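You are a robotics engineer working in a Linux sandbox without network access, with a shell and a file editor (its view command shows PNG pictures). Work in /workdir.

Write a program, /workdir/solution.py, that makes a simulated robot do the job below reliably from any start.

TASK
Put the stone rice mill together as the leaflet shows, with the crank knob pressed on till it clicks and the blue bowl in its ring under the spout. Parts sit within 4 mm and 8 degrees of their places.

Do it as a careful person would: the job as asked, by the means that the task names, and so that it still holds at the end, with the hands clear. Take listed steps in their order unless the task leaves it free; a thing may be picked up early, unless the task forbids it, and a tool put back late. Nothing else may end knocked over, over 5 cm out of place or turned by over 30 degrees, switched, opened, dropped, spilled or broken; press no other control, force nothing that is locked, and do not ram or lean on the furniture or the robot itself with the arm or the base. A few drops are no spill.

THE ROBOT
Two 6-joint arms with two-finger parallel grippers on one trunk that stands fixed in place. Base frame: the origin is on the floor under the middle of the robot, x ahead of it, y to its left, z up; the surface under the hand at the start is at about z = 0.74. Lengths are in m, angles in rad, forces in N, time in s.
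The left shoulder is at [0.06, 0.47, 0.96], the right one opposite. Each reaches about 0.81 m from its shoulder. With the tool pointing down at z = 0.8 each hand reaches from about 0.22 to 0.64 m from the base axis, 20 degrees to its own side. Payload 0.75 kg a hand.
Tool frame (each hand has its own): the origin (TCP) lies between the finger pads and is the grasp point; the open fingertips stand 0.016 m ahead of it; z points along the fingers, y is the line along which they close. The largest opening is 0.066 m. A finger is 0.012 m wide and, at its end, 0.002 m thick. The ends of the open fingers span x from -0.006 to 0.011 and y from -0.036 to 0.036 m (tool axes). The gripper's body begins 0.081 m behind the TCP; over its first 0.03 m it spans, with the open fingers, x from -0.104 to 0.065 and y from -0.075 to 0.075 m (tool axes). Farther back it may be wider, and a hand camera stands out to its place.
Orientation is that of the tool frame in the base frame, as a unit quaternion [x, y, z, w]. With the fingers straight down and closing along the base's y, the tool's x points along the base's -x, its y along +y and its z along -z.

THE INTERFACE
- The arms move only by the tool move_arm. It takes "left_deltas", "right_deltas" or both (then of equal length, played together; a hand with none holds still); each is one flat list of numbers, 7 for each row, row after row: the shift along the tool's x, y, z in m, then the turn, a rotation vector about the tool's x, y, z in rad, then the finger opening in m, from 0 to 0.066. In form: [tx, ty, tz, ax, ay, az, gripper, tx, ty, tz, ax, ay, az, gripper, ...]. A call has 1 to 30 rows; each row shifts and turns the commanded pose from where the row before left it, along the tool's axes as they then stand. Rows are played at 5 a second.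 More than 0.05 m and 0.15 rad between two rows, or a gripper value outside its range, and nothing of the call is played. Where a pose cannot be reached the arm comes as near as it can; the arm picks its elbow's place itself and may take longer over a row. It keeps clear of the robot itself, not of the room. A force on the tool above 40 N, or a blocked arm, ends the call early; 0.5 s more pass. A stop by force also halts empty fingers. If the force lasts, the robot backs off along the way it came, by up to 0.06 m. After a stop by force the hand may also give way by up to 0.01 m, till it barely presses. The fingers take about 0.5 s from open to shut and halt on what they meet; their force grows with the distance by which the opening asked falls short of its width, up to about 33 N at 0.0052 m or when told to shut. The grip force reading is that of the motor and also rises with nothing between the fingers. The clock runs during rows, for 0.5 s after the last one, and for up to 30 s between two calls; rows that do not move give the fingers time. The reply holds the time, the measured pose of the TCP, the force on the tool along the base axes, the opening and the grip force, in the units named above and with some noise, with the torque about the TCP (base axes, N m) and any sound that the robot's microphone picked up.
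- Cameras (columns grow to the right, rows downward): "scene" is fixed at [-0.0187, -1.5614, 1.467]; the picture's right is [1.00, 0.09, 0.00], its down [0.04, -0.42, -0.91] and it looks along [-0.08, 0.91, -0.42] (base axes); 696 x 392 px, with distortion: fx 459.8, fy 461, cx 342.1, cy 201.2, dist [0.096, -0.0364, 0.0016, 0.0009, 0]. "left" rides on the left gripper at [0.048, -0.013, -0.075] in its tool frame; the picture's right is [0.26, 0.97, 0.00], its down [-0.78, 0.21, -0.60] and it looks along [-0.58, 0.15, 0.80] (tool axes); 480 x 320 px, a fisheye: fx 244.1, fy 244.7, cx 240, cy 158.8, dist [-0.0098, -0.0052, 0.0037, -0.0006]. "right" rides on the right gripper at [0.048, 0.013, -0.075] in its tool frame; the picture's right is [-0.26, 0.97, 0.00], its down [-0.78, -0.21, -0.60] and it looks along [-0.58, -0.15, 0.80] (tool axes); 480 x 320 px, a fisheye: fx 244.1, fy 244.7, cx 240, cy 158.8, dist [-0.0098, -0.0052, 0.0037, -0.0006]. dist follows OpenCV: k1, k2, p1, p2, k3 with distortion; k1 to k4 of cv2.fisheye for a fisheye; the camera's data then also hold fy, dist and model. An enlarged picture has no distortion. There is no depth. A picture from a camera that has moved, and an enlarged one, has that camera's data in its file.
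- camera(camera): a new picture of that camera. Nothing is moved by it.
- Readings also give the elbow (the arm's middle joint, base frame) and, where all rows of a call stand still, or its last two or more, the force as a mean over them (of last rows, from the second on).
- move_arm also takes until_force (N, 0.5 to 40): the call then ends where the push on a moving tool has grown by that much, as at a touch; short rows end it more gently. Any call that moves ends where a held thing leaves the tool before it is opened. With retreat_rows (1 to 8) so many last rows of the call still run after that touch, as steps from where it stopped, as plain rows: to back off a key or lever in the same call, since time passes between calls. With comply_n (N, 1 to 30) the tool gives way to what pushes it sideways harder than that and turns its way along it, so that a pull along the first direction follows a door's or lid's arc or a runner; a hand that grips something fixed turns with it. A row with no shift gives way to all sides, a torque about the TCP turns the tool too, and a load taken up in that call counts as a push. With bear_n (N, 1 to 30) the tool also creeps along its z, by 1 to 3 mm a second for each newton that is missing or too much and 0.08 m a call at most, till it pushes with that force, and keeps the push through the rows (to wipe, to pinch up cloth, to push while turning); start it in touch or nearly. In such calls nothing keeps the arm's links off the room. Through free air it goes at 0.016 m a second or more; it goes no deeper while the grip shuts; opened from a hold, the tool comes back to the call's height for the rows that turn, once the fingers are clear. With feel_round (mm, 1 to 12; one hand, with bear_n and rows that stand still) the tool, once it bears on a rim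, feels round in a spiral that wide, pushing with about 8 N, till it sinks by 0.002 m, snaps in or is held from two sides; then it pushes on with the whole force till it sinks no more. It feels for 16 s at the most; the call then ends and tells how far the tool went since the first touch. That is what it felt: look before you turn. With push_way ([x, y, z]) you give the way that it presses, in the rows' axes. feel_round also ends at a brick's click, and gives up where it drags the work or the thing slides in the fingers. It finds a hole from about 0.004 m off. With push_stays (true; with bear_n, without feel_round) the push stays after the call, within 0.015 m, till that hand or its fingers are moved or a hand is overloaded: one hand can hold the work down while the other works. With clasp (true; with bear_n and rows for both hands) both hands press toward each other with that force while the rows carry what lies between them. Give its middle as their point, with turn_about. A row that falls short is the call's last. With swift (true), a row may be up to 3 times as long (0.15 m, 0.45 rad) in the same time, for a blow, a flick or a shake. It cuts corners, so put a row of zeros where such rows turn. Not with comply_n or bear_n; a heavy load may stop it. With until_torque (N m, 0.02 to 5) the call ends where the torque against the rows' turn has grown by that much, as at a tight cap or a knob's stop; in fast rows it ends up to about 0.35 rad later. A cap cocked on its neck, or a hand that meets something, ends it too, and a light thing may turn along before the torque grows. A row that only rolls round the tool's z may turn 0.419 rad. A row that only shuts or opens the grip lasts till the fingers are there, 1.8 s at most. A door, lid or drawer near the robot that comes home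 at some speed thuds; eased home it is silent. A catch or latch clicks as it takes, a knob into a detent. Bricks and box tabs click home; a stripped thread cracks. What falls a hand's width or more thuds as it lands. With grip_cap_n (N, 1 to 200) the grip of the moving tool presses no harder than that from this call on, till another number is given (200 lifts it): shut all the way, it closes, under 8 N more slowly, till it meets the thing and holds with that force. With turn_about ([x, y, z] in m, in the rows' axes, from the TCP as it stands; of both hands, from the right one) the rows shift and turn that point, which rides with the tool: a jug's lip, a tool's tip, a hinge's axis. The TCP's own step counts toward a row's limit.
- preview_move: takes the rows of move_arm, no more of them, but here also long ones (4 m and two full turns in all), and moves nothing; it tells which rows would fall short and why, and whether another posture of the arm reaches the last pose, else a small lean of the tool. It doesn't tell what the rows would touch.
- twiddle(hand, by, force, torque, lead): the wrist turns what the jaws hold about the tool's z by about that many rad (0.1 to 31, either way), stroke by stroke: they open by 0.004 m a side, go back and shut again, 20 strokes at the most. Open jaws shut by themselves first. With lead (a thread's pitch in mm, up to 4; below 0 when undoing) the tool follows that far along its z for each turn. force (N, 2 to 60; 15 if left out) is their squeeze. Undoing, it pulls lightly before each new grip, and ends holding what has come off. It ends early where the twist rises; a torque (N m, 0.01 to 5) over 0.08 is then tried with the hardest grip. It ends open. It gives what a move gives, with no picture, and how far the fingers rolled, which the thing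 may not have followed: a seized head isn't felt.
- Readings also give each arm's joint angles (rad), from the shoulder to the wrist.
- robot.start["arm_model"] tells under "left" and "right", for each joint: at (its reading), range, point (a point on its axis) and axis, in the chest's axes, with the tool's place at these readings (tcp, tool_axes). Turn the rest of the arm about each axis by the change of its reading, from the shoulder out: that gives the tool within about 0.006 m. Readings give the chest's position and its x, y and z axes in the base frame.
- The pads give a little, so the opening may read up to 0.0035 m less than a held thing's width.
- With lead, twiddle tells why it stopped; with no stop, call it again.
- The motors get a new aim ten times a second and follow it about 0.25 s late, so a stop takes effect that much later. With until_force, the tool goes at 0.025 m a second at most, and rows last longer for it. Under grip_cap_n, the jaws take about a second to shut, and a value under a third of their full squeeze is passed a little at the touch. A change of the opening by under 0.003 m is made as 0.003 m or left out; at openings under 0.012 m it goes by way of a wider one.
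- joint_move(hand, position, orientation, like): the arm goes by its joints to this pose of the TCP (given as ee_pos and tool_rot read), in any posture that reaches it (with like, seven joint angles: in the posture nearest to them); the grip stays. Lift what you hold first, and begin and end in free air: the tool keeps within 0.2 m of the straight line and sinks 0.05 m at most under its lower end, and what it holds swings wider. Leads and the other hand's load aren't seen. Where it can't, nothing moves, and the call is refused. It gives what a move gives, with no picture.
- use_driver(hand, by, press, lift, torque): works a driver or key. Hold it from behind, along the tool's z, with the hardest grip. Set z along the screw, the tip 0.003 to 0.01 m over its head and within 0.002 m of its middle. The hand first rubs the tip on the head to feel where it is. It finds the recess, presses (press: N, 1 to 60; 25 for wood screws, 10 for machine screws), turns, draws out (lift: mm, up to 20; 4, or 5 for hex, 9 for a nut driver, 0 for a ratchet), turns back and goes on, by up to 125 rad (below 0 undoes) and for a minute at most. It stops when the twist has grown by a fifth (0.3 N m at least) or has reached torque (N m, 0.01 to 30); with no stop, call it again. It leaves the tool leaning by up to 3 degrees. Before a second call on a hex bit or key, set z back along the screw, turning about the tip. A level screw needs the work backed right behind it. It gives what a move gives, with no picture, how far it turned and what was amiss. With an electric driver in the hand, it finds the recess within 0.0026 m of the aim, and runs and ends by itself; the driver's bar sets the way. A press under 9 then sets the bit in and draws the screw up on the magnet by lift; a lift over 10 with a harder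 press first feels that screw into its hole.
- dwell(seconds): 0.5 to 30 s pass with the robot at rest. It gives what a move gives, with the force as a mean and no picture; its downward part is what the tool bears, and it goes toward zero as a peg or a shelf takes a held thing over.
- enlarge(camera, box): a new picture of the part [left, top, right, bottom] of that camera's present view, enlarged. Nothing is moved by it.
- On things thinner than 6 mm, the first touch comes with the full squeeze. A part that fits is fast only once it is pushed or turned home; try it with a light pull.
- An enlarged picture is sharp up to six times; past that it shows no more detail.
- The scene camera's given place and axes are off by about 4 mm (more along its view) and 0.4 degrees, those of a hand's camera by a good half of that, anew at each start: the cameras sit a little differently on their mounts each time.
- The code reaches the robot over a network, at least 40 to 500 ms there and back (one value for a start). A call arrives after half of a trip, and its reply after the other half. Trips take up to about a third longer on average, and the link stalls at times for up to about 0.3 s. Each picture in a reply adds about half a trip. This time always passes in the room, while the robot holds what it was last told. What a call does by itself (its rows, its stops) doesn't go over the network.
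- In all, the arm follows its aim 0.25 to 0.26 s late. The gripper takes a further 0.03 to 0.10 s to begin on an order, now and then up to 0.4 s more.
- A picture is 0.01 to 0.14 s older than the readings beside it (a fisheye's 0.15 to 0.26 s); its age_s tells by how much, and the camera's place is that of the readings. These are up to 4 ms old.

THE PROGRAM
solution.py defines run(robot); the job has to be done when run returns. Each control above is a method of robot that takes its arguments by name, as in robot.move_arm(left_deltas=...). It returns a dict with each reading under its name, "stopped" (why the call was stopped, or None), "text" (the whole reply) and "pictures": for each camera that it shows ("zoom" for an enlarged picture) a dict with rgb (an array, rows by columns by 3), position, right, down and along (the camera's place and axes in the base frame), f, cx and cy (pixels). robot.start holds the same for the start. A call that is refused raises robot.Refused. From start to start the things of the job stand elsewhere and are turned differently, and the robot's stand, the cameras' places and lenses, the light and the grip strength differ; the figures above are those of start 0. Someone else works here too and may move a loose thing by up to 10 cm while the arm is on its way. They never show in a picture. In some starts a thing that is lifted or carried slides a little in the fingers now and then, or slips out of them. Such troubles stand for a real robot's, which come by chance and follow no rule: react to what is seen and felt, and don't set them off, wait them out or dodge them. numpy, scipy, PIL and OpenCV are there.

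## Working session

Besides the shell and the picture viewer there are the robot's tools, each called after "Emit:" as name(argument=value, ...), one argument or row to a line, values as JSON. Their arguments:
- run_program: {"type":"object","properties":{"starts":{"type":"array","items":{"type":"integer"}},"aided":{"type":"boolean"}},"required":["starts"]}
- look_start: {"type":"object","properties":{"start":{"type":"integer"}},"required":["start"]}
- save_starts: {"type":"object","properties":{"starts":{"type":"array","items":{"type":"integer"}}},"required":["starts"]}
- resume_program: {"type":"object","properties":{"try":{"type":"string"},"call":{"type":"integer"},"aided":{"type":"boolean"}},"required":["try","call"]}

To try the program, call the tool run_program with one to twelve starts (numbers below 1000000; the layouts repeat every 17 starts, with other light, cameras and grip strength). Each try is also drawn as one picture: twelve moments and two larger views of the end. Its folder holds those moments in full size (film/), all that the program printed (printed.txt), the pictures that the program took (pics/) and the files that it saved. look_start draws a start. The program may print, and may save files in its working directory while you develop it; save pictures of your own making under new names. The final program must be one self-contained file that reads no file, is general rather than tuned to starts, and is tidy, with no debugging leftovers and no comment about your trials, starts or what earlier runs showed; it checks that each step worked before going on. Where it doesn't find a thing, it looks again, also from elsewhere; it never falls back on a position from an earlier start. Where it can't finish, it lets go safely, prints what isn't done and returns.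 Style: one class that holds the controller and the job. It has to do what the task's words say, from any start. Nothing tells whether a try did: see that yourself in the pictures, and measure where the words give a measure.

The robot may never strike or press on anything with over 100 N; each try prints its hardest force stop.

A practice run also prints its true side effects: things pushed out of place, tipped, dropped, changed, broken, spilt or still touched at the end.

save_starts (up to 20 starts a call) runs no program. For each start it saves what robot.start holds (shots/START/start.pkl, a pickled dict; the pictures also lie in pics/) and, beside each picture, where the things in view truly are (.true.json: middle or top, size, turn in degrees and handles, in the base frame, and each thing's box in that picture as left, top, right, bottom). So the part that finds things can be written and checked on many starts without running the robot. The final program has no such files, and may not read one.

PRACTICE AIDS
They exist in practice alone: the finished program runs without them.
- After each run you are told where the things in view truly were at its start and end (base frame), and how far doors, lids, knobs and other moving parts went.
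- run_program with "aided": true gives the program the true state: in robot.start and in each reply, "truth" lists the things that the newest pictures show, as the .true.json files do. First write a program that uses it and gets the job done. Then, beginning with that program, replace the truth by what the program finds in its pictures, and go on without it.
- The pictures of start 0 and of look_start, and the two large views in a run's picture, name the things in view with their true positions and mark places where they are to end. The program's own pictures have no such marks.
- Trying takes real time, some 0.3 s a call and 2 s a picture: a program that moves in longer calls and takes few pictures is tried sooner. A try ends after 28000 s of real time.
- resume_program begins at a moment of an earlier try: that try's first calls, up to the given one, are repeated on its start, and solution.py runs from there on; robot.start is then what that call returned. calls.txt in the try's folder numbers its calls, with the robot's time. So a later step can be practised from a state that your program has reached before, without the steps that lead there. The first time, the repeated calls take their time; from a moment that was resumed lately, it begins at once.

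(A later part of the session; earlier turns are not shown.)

```bash
cd /workdir && ls && wc -l src/*.py && cat mk.sh && cat exp5.py && cat ed.py
```

```text
base_ctl.py
boards.pkl
dev.py
ed.py
exp1.py
exp2.py
exp3.py
exp4.py
exp5.py
exp6.py
exp7.py
exp8.py
exp9.py
fv.py
geo.py
hooks.py
kin0.py
labels.pkl
log.txt
mk.sh
mont.py
pics
runs
shapefit.py
shots
show_truth.py
sm.sh
solution.py
src
src_c3
src_c5a
src_c6a
st.py
start0
state_248.pkl
steps.py
t1.py
t10.py
t11.py
t12.py
t13.py
t14.py
t15.py
t16.py
t17.py
t18.py
t19.py
t2.py
t20.py
t21.py
t22.py
t23.py
t24.py
t25.py
t26.py
t27.py
t28.py
t29.py
t3.py
t4.py
t5.py
t6.py
t7.py
t8.py
t9.py
top.py
truth_dev.py
vis0.py
  166 src/a_geometry.py
  228 src/b_shapes.py
  142 src/c_vision.py
  171 src/d_finding.py
  273 src/e_planning.py
  792 src/f_job.py
 1772 total
#!/bin/sh
cd /workdir; cat src/*.py hooks.py ${1:-exp5}.py > solution.py; python3 -c "import ast;ast.parse(open('solution.py').read())"

FAKE=1
def run(robot):
    if os.path.exists('/workdir/resume.txt'):
        path,calls=open('/workdir/resume.txt').read().split();d=pickle.load(open('/workdir/runs/%s/state_%03d.pkl'%(path,int(calls)),'rb'))
        m=restore(Spy(robot),d,int(calls));m.readings=dict(robot.start);m.calibrate=m.find_board=lambda:0
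        if m.parts['pin'].seated: ts=m.turn_stone;m.turn_stone=lambda t:t>1.5*DEG and ts(t)
    else:
        m=MillAssembler(Spy(robot))
        if FAKE: m.find_board=lambda:fake_survey(m)
    try: m.run()
    except Exception: LOG(traceback.format_exc()[-700:])
    dump();snapshot(m,'end')
# helper for editing src files
class F:
    def __init__(s,p): s.p='/workdir/'+p;s.t=open(s.p).read()
    def rep(s,a,b,n=1):
        assert s.t.count(a)>=1,('missing',a);assert n!=1 or s.t.count(a)==1,('many',a);s.t=s.t.replace(a,b);return s
    def cut(s,a,b,new):
        assert s.t.count(a)==1,('count',s.t.count(a),a);i=s.t.index(a);j=s.t.index(b,i) if b else len(s.t);s.t=s.t[:i]+new+s.t[j:];return s
    def save(s): open(s.p,'w').write(s.t)
A,B,C,D,E,J=(F('src/'+n) for n in('a_geometry.py','b_shapes.py','c_vision.py','d_finding.py','e_planning.py','f_job.py'));H=F('hooks.py')
def save():
    for f in(A,B,C,D,E,J,H): f.save()
```

```bash
cd /workdir && cat src/a_geometry.py src/b_shapes.py
```

```text
"""Puts the stone rice mill together with two arms and their hand cameras.

The cameras find every thing by fitting the outline of its known shape to the
edges in their pictures. The arms first calibrate themselves on the mill base.
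Each part is then carried to its place, by way of the board where it has to
change hands or be stood up, lined up by both cameras and lowered by feel.
"""
import re
from functools import partial
from itertools import product
from types import SimpleNamespace as Record

import cv2
import numpy as np
from scipy.optimize import least_squares, lsq_linear
from scipy.spatial import ConvexHull
from scipy.spatial.transform import Rotation

MM = 0.001
DEG = np.pi / 180
X, Y, Z = np.eye(3)


# ---------------------------------------------------------------- geometry

def norm(v):
    return np.linalg.norm(v, axis=-1)


def unit(v):
    return v / (norm(v)[..., None] + 1e-12)


def wrap(angle):
    return (angle + np.pi) % (2 * np.pi) - np.pi


def shift(offset):
    """Pose, or stack of poses, that only shifts."""
    offset = np.asarray(offset, float)
    T = np.zeros(offset.shape[:-1] + (4, 4)) + np.eye(4)
    T[..., :3, 3] = offset
    return T


def turn(vector):
    """Pose, or stack of poses, that only turns by a rotation vector."""
    vector = np.asarray(vector, float)
    T = shift(0 * vector)
    T[..., :3, :3] = Rotation.from_rotvec(vector.reshape(-1, 3)).as_matrix().reshape(vector.shape + (3,))
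    return T


def spin(axis, angle):
    cross, angle = np.cross(np.eye(3), axis), np.asarray(angle, float)[..., None, None]
    T = np.zeros(angle.shape[:-2] + (4, 4)) + np.eye(4)
    T[..., :3, :3] += np.sin(angle) * cross + (1 - np.cos(angle)) * (cross @ cross)
    return T


def twist(motion, pivot):
    """Pose that turns about the pivot by motion[:3] and shifts by motion[3:]."""
    return shift(pivot + motion[..., 3:]) @ turn(motion[..., :3]) @ shift(-pivot)


def gap(start, end):
    """The motion that twists one pose, about its origin, into another."""
    return np.concatenate([rotation_vector(end @ inverse(start)), origin(end) - origin(start)], -1)


def inverse(T):
    return np.linalg.inv(T)


def origin(T):
    return T[..., :3, 3]


def rotation_vector(T):
    return Rotation.from_matrix(T[..., :3, :3].reshape(-1, 3, 3)).as_rotvec().reshape(T.shape[:-2] + (3,))


def rotate(T, vectors):
    return vectors @ np.swapaxes(T[..., :3, :3], -1, -2)


def apply(T, points):
    points = np.asarray(points, float)
    return rotate(T, points) + (origin(T) if points.ndim == 1 else origin(T)[..., None, :])


def heading(vector):
    return np.arctan2(vector[..., 1], vector[..., 0])


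def angle_between(a, b):
    return np.arctan2(norm(np.cross(a, b)), np.sum(a * b, axis=-1))


def turn_onto(a, b):
    """Shortest turn that brings direction a onto direction b."""
    return turn(unit(np.cross(a, b)) * angle_between(a, b)[..., None])


def changed(record, **fields):
    return Record(**{**vars(record), **fields})


def grid(*axes):
    return np.stack(np.meshgrid(*axes, indexing='ij'), -1).reshape(-1, len(axes))


def span(reach, step):
    """Values about zero, at most one step apart, out to the reach on both sides."""
    return np.linspace(-reach, reach, 2 * int(np.ceil(reach / step)) + 1)


# -------------------------------------------------------------- kinematics

HANDS = ('left', 'right')
SHOULDER = {'left': np.array([0.06, 0.47, 0.96]), 'right': np.array([0.06, -0.47, 0.96])}
UPPER_ARM, FOREARM, HAND_LENGTH = np.array([0.0595, 0.0, 0.3]), 0.3, 0.1998
MOUNT = {'left': np.array([47.7, -12.55, -75]) * MM, 'right': np.array([47.7, 12.55, -75]) * MM}
JOINT_LOW = np.array([-2.5, -1.7, 0.45, -2.2, 0.25, -2.85])
JOINT_HIGH = np.array([2.5, 1.15, 2.9, 2.2, 2.05, 2.85])
STIFFNESS = np.array([100, 145, 200, 55, 55, 55])  # N m per rad


def other(hand):
    return 'left' if hand == 'right' else 'right'


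def arm_frames(hand, q):
    """Poses of the elbow, the wrist and the tool at the joint angles q."""
    elbow = shift(SHOULDER[hand]) @ spin(Z, q[..., 0]) @ spin(Y, q[..., 1]) @ shift(UPPER_ARM)
    wrist = elbow @ spin(Y, q[..., 2]) @ shift(FOREARM * Z)
    tool = wrist @ spin(Z, q[..., 3]) @ spin(Y, q[..., 4]) @ spin(Z, q[..., 5]) @ shift(HAND_LENGTH * Z)
    return elbow, wrist, tool


def forward(hand, q):
    return arm_frames(hand, q)[2]


def joints(hand, T):
    """Joint angles for the tool pose T; the arm is stretched out where T is too far."""
    wrist = origin(T) - HAND_LENGTH * T[..., :3, 2] - SHOULDER[hand]
    upper, crook = norm(UPPER_ARM), np.arctan2(UPPER_ARM[0], UPPER_ARM[2])
    bend = np.arccos(np.clip((norm(wrist) ** 2 - upper ** 2 - FOREARM ** 2) / (2 * upper * FOREARM), -1, 1))
    waist = heading(wrist)
    lean = (np.arctan2(norm(wrist[..., :2]), wrist[..., 2])
            - np.arctan2(FOREARM * np.sin(bend), upper + FOREARM * np.cos(bend)))
    M = spin(Y, -lean - bend) @ spin(Z, -waist) @ T
    return np.stack([waist, lean - crook, bend + crook, heading(M[..., :3, 2]),
                     np.arccos(np.clip(M[..., 2, 2], -1, 1)), np.arctan2(M[..., 2, 1], -M[..., 2, 0])], -1)


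def jacobian(hand, q, point=np.zeros(3)):
    """For each joint, how its turning twists the tool about a point of the tool."""
    q = q[..., None, :]
    return gap(forward(hand, q) @ shift(point), forward(hand, q + 1e-6 * np.eye(6)) @ shift(point)) / 1e-6


def joint_room(q):
    """How far the nearest joint is from the end of its working range."""
    return np.minimum(q - JOINT_LOW, JOINT_HIGH - q).min(-1)


# ------------------------------------------------------------------ shapes

def lathe(profile, x=0.0, y=0.0):
    """Round solid from its (radius, height) corners in mm, counter-clockwise."""
    corners = np.array(profile, float) * MM
    sides = np.roll(corners, -1, 0) - corners
    at = np.array([x, y, 0]) * MM
    middle = (corners[:, 1].min() + corners[:, 1].max()) / 2
    return Record(round=True, at=at, corners=corners, sides=sides, normals=unit(sides[:, ::-1] * [1, -1]),
                  middle=at + middle * Z, radius=norm(corners - [0, middle]).max())


def hull(corners):
    """Convex solid from its corners in mm."""
    corners = np.array(corners, float) * MM
    mesh = ConvexHull(corners)
    edges = [(*corners[np.intersect1d(mesh.simplices[a], mesh.simplices[b])], *mesh.equations[[a, b], :3])
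             for a, row in enumerate(mesh.neighbors) for b in row
             if a < b and mesh.equations[a, :3] @ mesh.equations[b, :3] < 0.95]
    middle = (corners.min(0) + corners.max(0)) / 2
    return Record(round=False, planes=np.unique(mesh.equations.round(7), axis=0), edges=edges,
                  faces=corners[mesh.simplices], middle=middle, radius=norm(corners - middle).max())


def block(xs, ys, zs):
    return hull(list(product(xs, ys, zs)))


def finger(side, opening):
    """One finger in the tool frame, as two stacked solids."""
    sections = [((-3.5, 7.5), 2, 16.5), ((-17, 28), 31, -54), ((-17, 28), 31, -80)]
    rings = [[(x, side * (opening / MM / 2 + 0.7 + y), z) for x in xs for y in (0, thick)] for xs, thick, z in sections]
    return [hull(rings[0] + rings[1]), hull(rings[1] + rings[2])]


def solid_rim(solid, eye, step):
    """Points, tangents and outward normals along the edges of a solid that face the eye."""
    pieces = []

    def add_line(start, end, normal):
        count = max(1, int(norm(end - start) / step))
        along = (np.arange(count)[:, None] + 0.5) / count
        pieces.append((start + along * (end - start), unit(end - start) + 0 * along, unit(normal) + 0 * along))

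    if not solid.round:
        for start, end, a, b in solid.edges:
            if max(a @ (eye - start), b @ (eye - start)) > 0:
                add_line(start, end, a + b)
        return pieces
    eye = eye - solid.at
    reach, bearing = norm(eye[:2]) + 1e-9, heading(eye)
    for i, (r, z) in enumerate(solid.corners):
        before, after = solid.normals[i - 1], solid.normals[i]
        if r > 0:
            count = max(12, int(2 * np.pi * r / step))
            angle = (np.arange(count) + 0.37 * i) * 2 * np.pi / count
            a, b = (n[0] * (reach * np.cos(angle - bearing) - r) + n[1] * (eye[2] - z) > 0 for n in (before, after))
            angle = angle[(a != b) | (a & b & (before @ after < 0.9))]
            out, mean = np.c_[np.cos(angle), np.sin(angle), 0 * angle], unit(before + after)
            pieces.append((solid.at + r * out + z * Z, out @ np.array([Y, -X, Z]), mean[0] * out + mean[1] * Z))
        grazing = (after[0] * r + after[1] * (z - eye[2])) / (after[0] * reach) if after[0] > 0.02 else 1
        if abs(grazing) < 1:
            for angle in bearing + np.arccos(grazing) * np.array([1, -1]):
                plane = np.array([[np.cos(angle), np.sin(angle), 0], Z])
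                start = solid.at + solid.corners[i] @ plane
                add_line(start, start + solid.sides[i] @ plane, after @ plane)
    return pieces


def solid_hit(solid, starts, ways):
    """Least t > 0 at which each ray start + t * way meets the solid."""
    with np.errstate(all='ignore'):
        if not solid.round:
            closing = ways @ solid.planes[:, :3].T + 1e-12
            t = -(starts @ solid.planes[:, :3].T + solid.planes[:, 3]) / closing
            enter, leave = np.where(closing < 0, t, 0).max(1), np.where(closing > 0, t, np.inf).min(1)
            return np.where(leave > np.maximum(enter, 0), np.maximum(enter, 0), np.inf)
        (r, z), (dr, dz) = solid.corners.T, solid.sides.T
        (px, py, pz), (wx, wy, wz) = (starts - solid.at).T[..., None], ways.T[..., None]
        flat, slope = abs(dz) < 1e-6, dr / dz
        level = r + slope * (pz - z)
        a, b = wx ** 2 + wy ** 2 - (slope * wz) ** 2, px * wx + py * wy - level * slope * wz
        root = np.sqrt(b ** 2 - a * (px ** 2 + py ** 2 - level ** 2))
        t = np.where(flat, (z - pz) / wz, np.array([-b - root, -b + root]) / a)
        along = np.where(flat, (np.hypot(px + t * wx, py + t * wy) - r) / dr, (pz + t * wz - z) / dz)
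        return np.where((t > 0) & (along >= 0) & (along <= 1) & (2 * r + dr > 0), t, np.inf).min((0, 2))


def solid_distance(solid, points):
    """Distance of each point from the solid, below zero inside it."""
    if not solid.round:
        return (points @ solid.planes[:, :3].T + solid.planes[:, 3]).max(1)
    local = points - solid.at
    r, z = norm(local[:, :2])[:, None] - solid.corners[:, 0], local[:, 2:] - solid.corners[:, 1]
    dr, dz = solid.sides.T
    along = np.clip((r * dr + z * dz) / (dr ** 2 + dz ** 2), 0, 1)
    crossings = ((z > 0) != (z > dz)) & ((z * dr - r * dz) * dz > 0)
    return np.hypot(r - along * dr, z - along * dz).min(1) * np.where(crossings.sum(1) % 2, -1, 1)


def hit(body, starts, ways):
    """Least t > 0 at which each ray start + t * way, in the base frame, meets the body."""
    back = inverse(body.pose)
    starts, ways = apply(back, starts + 0 * ways), rotate(back, ways)
    t = np.full(len(ways), np.inf)
    for solid in body.shape:
        near = norm(np.cross(solid.middle - starts, unit(ways))) < solid.radius
        if near.any():
            t[near] = np.minimum(t[near], solid_hit(solid, starts[near], ways[near]))
    return t


def distance(bodies, points, limit):
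    """Distance of each point from the nearest of the bodies, up to the limit."""
    flat = points.reshape(-1, 3)
    least = np.full(len(flat), limit)
    for body in bodies:
        local = apply(inverse(body.pose), flat)
        for solid in body.shape:
            offset = local - solid.middle
            near = np.flatnonzero(np.einsum('ij,ij->i', offset, offset) < (solid.radius + limit) ** 2)
            if len(near):
                least[near] = np.minimum(least[near], solid_distance(solid, local[near]))
    return least.reshape(points.shape[:-1])


def skin(shape, step):
    """Points spread over the surface of a shape."""
    points = []
    for solid in shape:
        if not solid.round:
            points += [np.linspace(a, b, int(norm(b - a) / step) + 2) for a, b, _, _ in solid.edges]
            for a, b, c in solid.faces:
                shares = grid(*(np.linspace(0, 1, int(norm(end - a) / step) + 2) for end in (b, c)))
                points.append(a + shares[shares.sum(1) <= 1] @ [b - a, c - a])
            continue
        for corner, side in zip(solid.corners, solid.sides):
            for r, z in corner + np.arange(0, 1, step / norm(side))[:, None] * side:
                angle = np.linspace(0, 2 * np.pi, max(8, int(2 * np.pi * r / step)), endpoint=False)
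                points.append(solid.at + np.c_[r * np.cos(angle), r * np.sin(angle), z + 0 * angle])
    points = np.concatenate(points)
    return points[np.unique((points / step).round(), axis=0, return_index=True)[1]]


# The mill's frame lies on the board under the pivot, with x toward the spout.
BASIN = lathe([(0, 71), (91, 71), (100, 79), (100, 111.5), (91, 111.5), (88, 98), (64, 98), (64, 112),
               (9.25, 112), (8.25, 111), (8.25, 88), (0, 88)])
MILL = [BASIN, block((-105, 220), (-75, 75), (0, 11)),
        lathe([(31, 11), (34, 11), (34, 15.5), (31, 15.5)], x=170),
        block((96, 137), (-22, 22), (84, 95)), block((96, 135), (13, 22), (95, 108)),
        block((96, 135), (-22, -13), (95, 108)),
        block((45, 66), (-68, 68), (11, 71)), block((-66, -45), (-68, 68), (11, 71))]
# The board's frame lies in the middle of its top, with x toward the end that has the three holders.
BOARD = [block((-420, 420), (-180, 180), (-12, 0))] + [
    lathe([(bore, 0), (radius, 0), (radius, height), (bore, height)], x, y)
    for x, y, bore, radius, height in ((350, 110, 13.5, 24, 12), (360, 0, 6.5, 17, 14), (270, -110, 9.2, 19, 12))]
LEAFLET = [hull([(x, y, z) for x in (-520, 70) for y, z in ((215, -12), (450, -12), (330, 280), (450, 280))])]
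GRIPPER_BODY = [block((-20, 26), (-74, 74), (-105, -78)), block((-106, -35), (-25, 25), (-135, -88)),
                block((26, 65), (-28, 28), (-95, -70)), block((-35, 35), (-32, 32), (-160, -105))]
STAND = [block((-300, 215), (-620, 620), (600, 765)), block((-300, -60), (-120, 120), (765, 1700))] + [
    lathe([(0, 765), (100, 765), (100, 870), (55, 870), (55, 1000), (0, 1000)], 60, y) for y in (-470, 470)]

# Each part's frame lies in the middle of its underside, with z up as it sits in the mill.
SHAPES = {
    'peg': [lathe([(0, 0), (6.4, 0), (8, 1.6), (8, 44.4), (6.4, 46), (0, 46)])],
    'bush': [lathe([(9.3, 0), (12.85, 0), (12.85, 15.8), (11.8, 18), (9.3, 18), (8.35, 16.8), (8.35, 1.2)])],
    'stone': [lathe([(0, 18), (13, 18), (13, 0), (64, 0), (64, 38), (0, 38)]),
              hull([(x, side * y, z) for x, y in ((-50, 13), (95, 13), (99, 7)) for side in (1, -1) for z in (38, 60)]),
              lathe([(0, 60), (6.35, 60), (6.35, 60.05), (0, 60.05)], x=83),
              lathe([(0, 38), (13, 38), (13, 38.05), (0, 38.05)], y=38)],
    'pin': [lathe([(0, 0), (4.8, 0), (6, 1.2), (6, 22), (11.9, 22), (11.9, 27), (5.9, 27), (5.9, 91), (0, 91)])],
    'grip': [lathe([(7.35, 0), (13.4, 0), (13.4, 55), (7.35, 55), (6.6, 54), (6.6, 1)])],
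    'knob': [lathe([(0, 10), (6.25, 10), (6.25, 0), (13.5, 0), (13.5, 16), (9, 21), (0, 21)])],
    'hopper': [lathe([(11.5, 0), (12.4, 0), (12.4, 16), (17.1, 16), (29.1, 56), (29.1, 66), (28, 66), (28, 56),
                      (16, 17), (11.5, 16.5)])],
    'bowl': [lathe([(0, 0), (25.5, 0), (31, 7), (36.3, 14), (41, 23), (43, 33), (45.1, 42.5), (42.4, 42.5), (40.2, 33),
                    (38.1, 23), (33, 15), (27, 9), (20, 6), (0, 5)])],
}


def resting_pose(shape, tilt):
    """Pose of a shape that rests on z = 0 with its axis tilted, its middle over the origin."""
    r, z = shape[0].corners.T
    middle = apply(spin(Y, tilt), shape[0].middle)
    return shift([-middle[0], 0, -(z * np.cos(tilt) - r * np.sin(tilt)).min()]) @ spin(Y, tilt)


def holds(point, width, depths=(0, 6, 11), leans=(0,)):
    """Ways to hold a part at a point (mm): from both sides, at any tilt about the closing line, deep or shallow."""
    side, tilt, depth, lean = grid([1, -1] if any(point[:2]) else [1], np.arange(-175, 181, 5) * DEG, depths, leans).T
    x, y, z = np.array(point) * MM
    anchor = shift(np.c_[x + 0 * side, y * side, z + 0 * side]) @ spin(X, -lean * DEG * side)
    facing = spin(Z, np.pi * (side < 0) * (y == 0))
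    return Record(poses=anchor @ facing @ spin(Y, np.pi - tilt) @ shift(-2 * MM * X - np.outer(depth, Z) * MM),
                  costs=0.04 * (depth - depths[0]), width=width * MM)


def new_part(name, colours, tilts, grasps, parent, mouth, depth, either_way_up=False, weight=0.0, lead_ins=((0, 0, 0),)):
    """A part, with the colours that mark it, the tilts at which it can rest and the ways to hold it.

    It goes into or onto its parent at the mouth, a point in the parent's frame, by the depth (mm). It comes down
    beside the mouth by a lead-in if something is overhead. A weight (N) is given where it bends the arm.
    """
    shape = SHAPES[name]
    turns = spin(Z, np.arange(0, 360, 15 if len(shape) == 1 else 360) * DEG)
    flipped = twist(np.r_[np.pi * Y, 0, 0, 0], shape[0].middle) @ turns
    return Record(name=name, shape=shape, colours=colours, grasps=grasps, either_way_up=either_way_up, weight=weight,
                  parent=parent, mouth=np.array(mouth) * MM, depth=depth * MM, lead_ins=np.array(lead_ins) * MM,
                  round=len(shape) == 1, rests=[resting_pose(shape, tilt * DEG) for tilt in tilts],
                  likenesses=np.concatenate([turns, flipped]) if either_way_up else turns,
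                  radius=max(norm(solid.middle - shape[0].middle) + solid.radius for solid in shape),
                  skin=skin(shape, shape[0].radius / 5), pose=None, score=0.0, in_hand=None, seated=False)


def leaflet_parts():
    """The loose parts in the order of the leaflet."""
    return [new_part('peg', ['rosewood'], [0, 90], holds((0, 0, 38), 16, (0, 3, 6, 11)), 'mill', (0, 0, 112), 24, True),
            new_part('bush', ['bronze'], [0, 90, 180], holds((0, 0, 11), 25.7, (3, 6, 9)), 'peg', (0, 0, 46), 22),
            new_part('stone', ['rosewood', 'grey'], [0], holds((3, 0, 54), 26, (3, 6, 9)), 'mill', (0, 0, 130), 18,
                     weight=12.5),
            new_part('pin', ['bamboo'], [0, 95.4], holds((0, 0, 50), 11.8), 'stone', (83, 0, 60), 20),
            new_part('grip', ['red'], [0, 90], holds((0, 0, 36), 26.8), 'pin', (0, 0, 91), 64, True),
            new_part('knob', ['rosewood'], [0, 90, 180], holds((0, 0, 9), 27, (4, 7, 10)), 'pin', (0, 0, 91), 7),
            new_part('hopper', ['grey'], [0, 73.5, 180], holds((0, 0, 61), 58.2, (-4, 0, 5)), 'stone', (0, 38, 38), 16),
            new_part('bowl', ['grey', 'blue'], [0], holds((0, 42.3, 36), 3, (6, 9), (12, 20)), 'mill', (170, 0, 15.5), 4,
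                     lead_ins=((25, 0, 0), (12, 48, 0), (12, -48, 0), (-10, 72, 0), (-10, -72, 0)))]
```

```bash
cd /workdir && cat src/c_vision.py src/d_finding.py
```

```text
# ------------------------------------------------------------------ vision

def project(view, points):
    local = apply(inverse(view.pose), points)
    return view.centre + view.focal * local[..., :2] / np.maximum(local[..., 2:], 1e-3)


def rays(view, pixels):
    return rotate(view.pose, np.c_[(pixels - view.centre) / view.focal, np.ones(len(pixels))])


def in_picture(view, pixels, border=4):
    return ((pixels > border) & (pixels < np.array(view.image.shape[1::-1]) - 1 - border)).all(-1)


def pixel_size(view, point):
    return norm(point - origin(view.pose)) / view.focal[0]


def middle_of(body):
    return apply(body.pose, body.shape[0].middle)


def outline(body, view, others=(), spacing=5.0):
    """Points and tangents of the body's edges that the view shows, some pixels apart."""
    eye = origin(view.pose)
    step = spacing * pixel_size(view, middle_of(body))
    pieces = [piece for solid in body.shape for piece in solid_rim(solid, apply(inverse(body.pose), eye), step)]
    points, tangents, normals = (rotate(body.pose, np.concatenate(column)) for column in zip(*pieces))
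    points = points + origin(body.pose)
    lengths = np.cumsum(norm(np.cross(tangents, unit(points - eye))))  # thins out foreshortened edges
    seen = np.flatnonzero((np.diff(lengths.astype(int), prepend=0) > 0) & in_picture(view, project(view, points), -60))
    for blocker in (body, *others, *view.blockers):
        starts = points[seen] + 0.3 * MM * normals[seen]
        seen = seen[hit(blocker, starts, eye - starts) > 1]
    return points[seen], tangents[seen]


def edge_directions(view, blur):
    """Picture of the edges' directions, as the cosine and sine of twice their angle."""
    if blur not in view.directions:
        log = np.log(view.image)
        dx, dy = cv2.Sobel(log, -1, 1, 0) / 8, cv2.Sobel(log, -1, 0, 1) / 8
        power = (dx ** 2 + dy ** 2).sum(2) + 0.03 ** 2
        field = np.dstack([(dy ** 2 - dx ** 2).sum(2) / power, -2 * (dx * dy).sum(2) / power])
        view.directions[blur] = cv2.GaussianBlur(field, (0, 0), blur) * (1 + blur) / 2
    return view.directions[blur]


def agreement(view, points, tangents, motions, blur):
    """For each motion, how well the moved outline runs along the picture's edges."""
    field, scores = edge_directions(view, blur), []
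    for chunk in np.array_split(motions, 1 + len(motions) * len(points) // 200000):
        pixels = project(view, apply(chunk, points))
        dx, dy = np.moveaxis(unit(project(view, apply(chunk, points + 0.1 * MM * tangents)) - pixels), -1, 0)
        shown = in_picture(view, pixels)
        column, row = np.moveaxis(np.where(shown[..., None], pixels + 0.5, 0).astype(int), -1, 0)
        found = field[row, column]
        scores.append((shown * (found[..., 0] * (dx ** 2 - dy ** 2) + found[..., 1] * 2 * dx * dy)).sum(1))
    return np.concatenate(scores)


def search(body, views, motions, others=(), blur=2.0):
    """Moves the body by the one of the motions that suits the views best; gives its score."""
    outlines = [outline(body, view, others, 8.0) for view in views]
    scores = sum(agreement(view, *line, motions, blur) for view, line in zip(views, outlines))
    body.pose = motions[scores.argmax()] @ body.pose
    return scores.max() / (20 + sum(len(points) for points, _ in outlines))


def nearby_edges(view, pixels, normals, reach):
    """Offsets and contrasts of the three strongest edges along each normal."""
    offsets = np.arange(-reach - 1, reach + 1.01, 0.5)
    lines = (pixels[:, None] + offsets[:, None] * normals[:, None]).astype(np.float32)
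    aside = (normals[:, None, ::-1] * [1, -1]).astype(np.float32)
    colours = sum(cv2.remap(view.image, lines + gap * aside, None, cv2.INTER_LINEAR,
                            borderMode=cv2.BORDER_REPLICATE) for gap in (-1.5, 0, 1.5))
    slope = norm(colours[:, 2:] - colours[:, :-2])
    peaks = np.where((slope[:, 1:-1] > slope[:, :-2]) & (slope[:, 1:-1] >= slope[:, 2:]), slope[:, 1:-1], 0)
    line, best = np.arange(len(pixels))[:, None], np.argsort(-peaks, 1)[:, :3]
    a, b, c = (slope[line, best + i] for i in range(3))
    return (offsets[best + 2] + 0.25 * np.clip((a - c) / (a - 2 * b + c - 1e-9), -1, 1),
            peaks[line, best] / colours[line, best + 2].mean(2))


def slack(turns, shifts, frame=np.eye(4)):
    """Columns of the likely errors of a pose: turns about, and shifts along, the frame's axes."""
    sizes = np.r_[turns * np.ones(3), shifts * np.ones(3)]
    return (np.kron(np.eye(2), frame[:3, :3]) * sizes)[:, sizes > 0]


def fit(loose, views, others=(), view_slack=slack(0.15 * DEG, 0.4 * MM)):
    """Fits bodies, given with their slack, to the edges in the views, which give a little too.

    Each body is left with its new pose, the share of its outline that lies on an edge
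    (match), the number of outline points in view (seen) and the error left (doubt).
    """
    bodies = [body for body, _ in loose]
    views = [changed(view) for view in views]
    items = bodies + views
    bases = [basis for _, basis in loose] + [view_slack] * len(views)
    pivots = [middle_of(body) for body in bodies] + [origin(view.pose) for view in views]
    first = [item.pose for item in items]
    ends = np.cumsum([0] + [basis.shape[1] for basis in bases])
    state = np.zeros(ends[-1])
    for reach, spread in ((8, 3.0), (5, 1.5), (3, 0.8), (3, 0.7)):
        rows, found, owners = [np.zeros((0, len(state)))], [np.zeros((2, 0, 3))], [np.zeros(0)]
        for (b, body), (v, view) in product(enumerate(bodies), enumerate(views, len(bodies))):
            points, tangents = outline(body, view, [*others, *(rest for rest in bodies if rest is not body)])
            shown = in_picture(view, project(view, points))
            if not shown.any():
                continue
            points, tangents = points[shown], tangents[shown]
            pixels = project(view, points)
            normals = unit(project(view, points + 0.1 * MM * tangents) - pixels)[:, ::-1] * [1, -1]
            pull = np.stack([((project(view, points + 1e-5 * axis) - pixels) * normals).sum(1) / 1e-5
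                             for axis in (X, Y, Z)], 1)
            row = np.zeros((len(points), len(state)))
            for i, sign in ((b, 1), (v, -1)):
                row[:, ends[i]:ends[i + 1]] = sign * np.c_[np.cross(points - pivots[i], pull), pull] @ bases[i]
            rows.append(row)
            found.append(nearby_edges(view, pixels, normals, reach))
            owners.append(np.full(len(points), b))
        rows, owners, (offsets, contrasts) = np.concatenate(rows), np.concatenate(owners), np.concatenate(found, 1)
        step = np.zeros(len(state))
        for _ in range(8):
            likely = np.minimum(contrasts / 0.08, 1) ** 2 * np.exp(-((offsets - (rows @ step)[:, None]) / spread) ** 2 / 2)
            total = likely.sum(1) + 1e-9
            weights = total / (total + 0.08)
            weighted = rows.T * weights / (2 * spread) ** 2
            information = weighted @ rows + np.eye(len(state))
            step = np.linalg.solve(information, weighted @ ((likely * offsets).sum(1) / total) - state)
        state += step
        for i, item in enumerate(items):
            item.pose = twist(bases[i] @ state[ends[i]:ends[i + 1]], pivots[i]) @ first[i]
    covariance = np.linalg.inv(information)
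    for b, body in enumerate(bodies):
        body.seen = int((owners == b).sum())
        body.match = weights[owners == b].sum() / max(1, body.seen)
        body.doubt = bases[b] @ covariance[ends[b]:ends[b + 1], ends[b]:ends[b + 1]] @ bases[b].T


def sight_mill(view, guess, reach):
    """The mill base as one view shows it, when that camera may be turned by up to reach."""
    mill, eye = Record(shape=MILL, pose=guess), origin(view.pose)
    along = unit(middle_of(mill) - eye)
    across = unit(np.cross(along, Z))
    axes = np.array([across, np.cross(along, across), along])
    for swing, step, roll, blur in ((reach, 0.012, reach / 2, 3.0), (0.02, 0.005, 0.025, 1.5)):
        options = grid(span(swing, step), span(swing, step), span(roll, 0.03), span(reach / 20, 0.008))
        search(mill, [view], twist(np.c_[options[:, :3] @ axes, np.outer(options[:, 3], along)], eye), blur=blur)
    for _ in range(2):
        fit([(mill, slack(3 * DEG, 10 * MM))], [view])
    return mill


def spot_mill(view, height):
    """The mill base anywhere on the table: first its round basin, then the way it is turned."""
    angles = np.linspace(0, 2 * np.pi, 48, endpoint=False)
    circle = np.c_[np.cos(angles), np.sin(angles), 0 * angles]
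    points = np.concatenate([r * MM * circle + 112 * MM * Z for r in (100, 91, 64)])
    places = shift(grid(np.arange(0.25, 0.85, 0.006), np.arange(-0.55, 0.6, 0.006), height + span(0.025, 0.025)))
    places = places[in_picture(view, project(view, origin(places) + 0.11 * Z))]
    place = places[agreement(view, points, np.tile(np.cross(Z, circle), (3, 1)), places, 2.0).argmax()]
    turned = [Record(shape=MILL, pose=place @ spin(Z, yaw)) for yaw in np.arange(0, 360, 4) * DEG]
    nudges = shift(grid(span(4 * MM, 4 * MM), span(4 * MM, 4 * MM), [0]))
    return sight_mill(view, max(turned, key=lambda mill: search(mill, [view], nudges, blur=3.0)).pose, 0.04)


def bed_colour(view, mill_in_camera):
    """Colour of the neutral grey bed stone, by which a camera's cast is taken out."""
    points = grid(span(0.04, 0.008), span(0.04, 0.008), [112 * MM])
    pixels = project(view, apply(view.pose @ mill_in_camera, points))
    column, row = pixels[in_picture(view, pixels)].astype(int).T
    return np.median(view.image[row, column], axis=0)


# Mean, spread and correlation of log(red / green) and log(green / blue), against the grey bed stone.
COLOURS = {'mat': (-0.22, 0.08, 0.045, 0.035, 0.0), 'board': (0.10, 0.19, 0.035, 0.045, 0.6),
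           'grey': (0.0, 0.01, 0.035, 0.045, 0.6), 'blue': (-0.27, -0.24, 0.13, 0.11, 0.7),
           'rosewood': (0.33, 0.20, 0.075, 0.09, 0.8), 'bronze': (0.45, 0.72, 0.09, 0.18, 0.6),
           'red': (0.75, 0.15, 0.17, 0.1, 0.0), 'bamboo': (0.14, 0.43, 0.045, 0.085, 0.6)}


def coloured(view, names):
    """Mask of the pixels that have one of the colours."""
    if view.colours is None:
        log = np.log(cv2.GaussianBlur(view.image, (0, 0), 0.8) / view.white).astype(np.float32)
        costs = []
        for mean_a, mean_b, spread_a, spread_b, link in COLOURS.values():
            a, b = (log[..., 0] - log[..., 1] - mean_a) / spread_a, (log[..., 1] - log[..., 2] - mean_b) / spread_b
            costs.append((a * a + b * b - 2 * link * a * b) / (1 - link ** 2) + 2 * np.log(spread_a * spread_b))
        view.colours = np.argmin(costs, axis=0)
    return np.isin(view.colours, [list(COLOURS).index(name) for name in names])


def spot_board(views, mill):
    """The board under the mill: the rectangle that holds the most wood and the least mat."""
    cell, cells = 4 * MM, np.arange(-175, 176)
    points = origin(mill.pose) + grid(cells, cells, [0]) * cell
    votes = np.zeros(len(points))
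    for view in views:
        pixels = project(view, points)
        shown = np.flatnonzero(in_picture(view, pixels))
        column, row = (pixels[shown] + 0.5).astype(int).T
        votes[shown] += (1.0 * coloured(view, ['board']) - coloured(view, ['mat']))[row, column]
    votes = np.sign(votes).reshape(len(cells), -1).astype(np.float32)
    options = []
    for yaw in span(30, 1):
        turned = cv2.warpAffine(votes, cv2.getRotationMatrix2D((175, 175), -yaw, 1), votes.shape)
        inside = cv2.boxFilter(turned, -1, (211, 91))[125:226, 125:226]
        place = (np.array([*np.unravel_index(inside.argmax(), inside.shape), 50]) - 50) * cell
        options.append((inside.max(), shift(origin(mill.pose)) @ spin(Z, yaw * DEG) @ shift(place) @ spin(Z, -np.pi / 2)))
    board = Record(shape=BOARD, pose=max(options, key=lambda option: option[0])[1])
    fit([(board, slack([0, 0, 1 * DEG], [4 * MM, 4 * MM, 0]))], views, [mill])
    return board


def silhouette(view, bodies):
    """Mask of the pixels whose ray meets one of the bodies."""
    height, width = view.image.shape[:2]
    ways = rays(view, grid(np.arange(1, height, 3), np.arange(1, width, 3))[:, ::-1])
    met = np.any([np.isfinite(hit(body, origin(view.pose), ways)) for body in bodies], axis=0)
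    return cv2.resize(met.reshape(len(range(1, height, 3)), -1) * 1.0, (width, height)) > 0.5


def on_level(view, pixel, height):
    way = rays(view, np.array([pixel], float))[0]
    return origin(view.pose) + way * (height - view.pose[2, 3]) / min(way[2], -0.05)


def colour_spots(view, part, known, height):
    """Pixels at which the part's own colour stands out, the likeliest first."""
    hidden = cv2.dilate(silhouette(view, [*known, *view.blockers]) * 1.0, np.ones((7, 7))) > 0
    mask = cv2.morphologyEx((coloured(view, part.colours[:1]) & ~hidden).astype(np.float32), cv2.MORPH_OPEN,
                            np.ones((2, 2)))
    size = 0.55 * part.shape[0].radius / pixel_size(view, on_level(view, np.array(mask.shape[::-1]) / 2, height))
    response = cv2.GaussianBlur(mask, (0, 0), size) - cv2.GaussianBlur(mask, (0, 0), 2 * size)
    peaks = (response >= cv2.dilate(response, np.ones((int(3 * size) | 1,) * 2))) & (response > 0.035)
    return np.argwhere(peaks)[np.argsort(-response[peaks]), ::-1]


def share_in_view(body, view, others):
    """How much of the body's outline the view shows."""
    shown = in_picture(view, project(view, outline(body, view, others)[0])).sum()
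    return shown / max(1, len(outline(body, changed(view, blockers=[]))[0]))


def rate(body, view, others):
    """How well the view bears the body out at its pose: from 0 to about 1, by its edges and colours."""
    points, tangents = outline(body, view, others)
    whole = len(outline(body, changed(view, blockers=[]))[0])
    edges = agreement(view, points, tangents, np.eye(4)[None], 1.0)[0] / max(len(points), 0.75 * whole, 1)
    eye, middle = origin(view.pose), middle_of(body)
    pixels = project(view, middle) + grid(*[span(1.25, 0.04)] * 2) * body.radius / pixel_size(view, middle)
    pixels = pixels[in_picture(view, pixels, 0)]
    if not len(pixels):
        return 0.0
    ways = rays(view, pixels)
    own, rest = hit(body, eye, ways), np.min([hit(b, eye, ways) for b in (*others, *view.blockers)], axis=0)
    column, row = (pixels + 0.5).astype(int).T
    marked, inside = coloured(view, body.colours)[row, column], own < rest
    filled = (marked & inside).sum() / max(inside.sum(), 0.6 * np.isfinite(own).sum(), 1)
    return edges * min(1.0, filled / (0.25 if body.name == 'hopper' else 0.75))


def rest_slack(body):
    """How far a part that rests on something may be off: one on its side may also lie aslant."""
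    lying = abs(body.pose[2, 2]) < 0.7
    turns = [0, 4 * DEG, 5 * DEG] if lying else [0, 0, 0 if body.round else 5 * DEG]
    return slack(turns, [5 * MM, 5 * MM, (2 if lying else 0.7) * MM], spin(Z, heading(body.pose[:3, 2])))


def settle(body, views, others, reach):
    """Refines the pose of a resting part that is known to within reach."""
    size = pixel_size(views[-1], middle_of(body))
    turns = span(8 * DEG, 2 * size / body.radius) if rest_slack(body)[2].any() else [0]
    step = max(2 * size, reach / 12)
    search(body, views, twist(grid([0], [0], turns, span(reach, step), span(reach, step), [0]), middle_of(body)),
           others, blur=2.0 if step < 3 * size else 4.0)
    fit([(body, rest_slack(body))], views, others)
    body.score = np.mean([rate(body, view, others) for view in views])


def supported(place, bodies):
    """Whether the place lies on a top face of one of the bodies."""
    below, above = distance(bodies, place + np.outer([-1 * MM, 6 * MM], Z), 0.01)
    return below < 3 * MM < above


def identify(part, view, point, others, levels):
    """The part's best resting pose near the ray through the point, on a top face at one of the levels."""
    pixel, guesses = project(view, point), {}
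    for (kind, rest), level in product(enumerate(part.rests), levels):
        rise = apply(rest, part.shape[0].middle)[2]
        place = on_level(view, pixel, level + rise) - rise * Z
        if not supported(place, others):
            continue
        turned = abs(rest[2, 2]) < 0.7 or not part.round
        steps = span(0.9 * part.shape[0].radius, 5 * pixel_size(view, place))
        for yaw in np.arange(0, 180 if part.either_way_up else 360, 15) * DEG if turned else [0.0]:
            body = changed(part, pose=shift(place) @ spin(Z, yaw) @ rest)
            score = search(body, [view], shift(grid(steps, steps, [0])), blur=4.0)
            guesses.setdefault(kind, []).append((score, body))
    best = changed(part, score=0.0)
    for kind, scored in guesses.items():
        for _, body in sorted(scored, key=lambda guess: -guess[0])[:3]:
            settle(body, [view], others, 8 * pixel_size(view, point))
            body.score *= 1.0 if kind == 0 else 0.9  # most parts stand upright
            best = max(best, body, key=lambda b: b.score)
    return best
```

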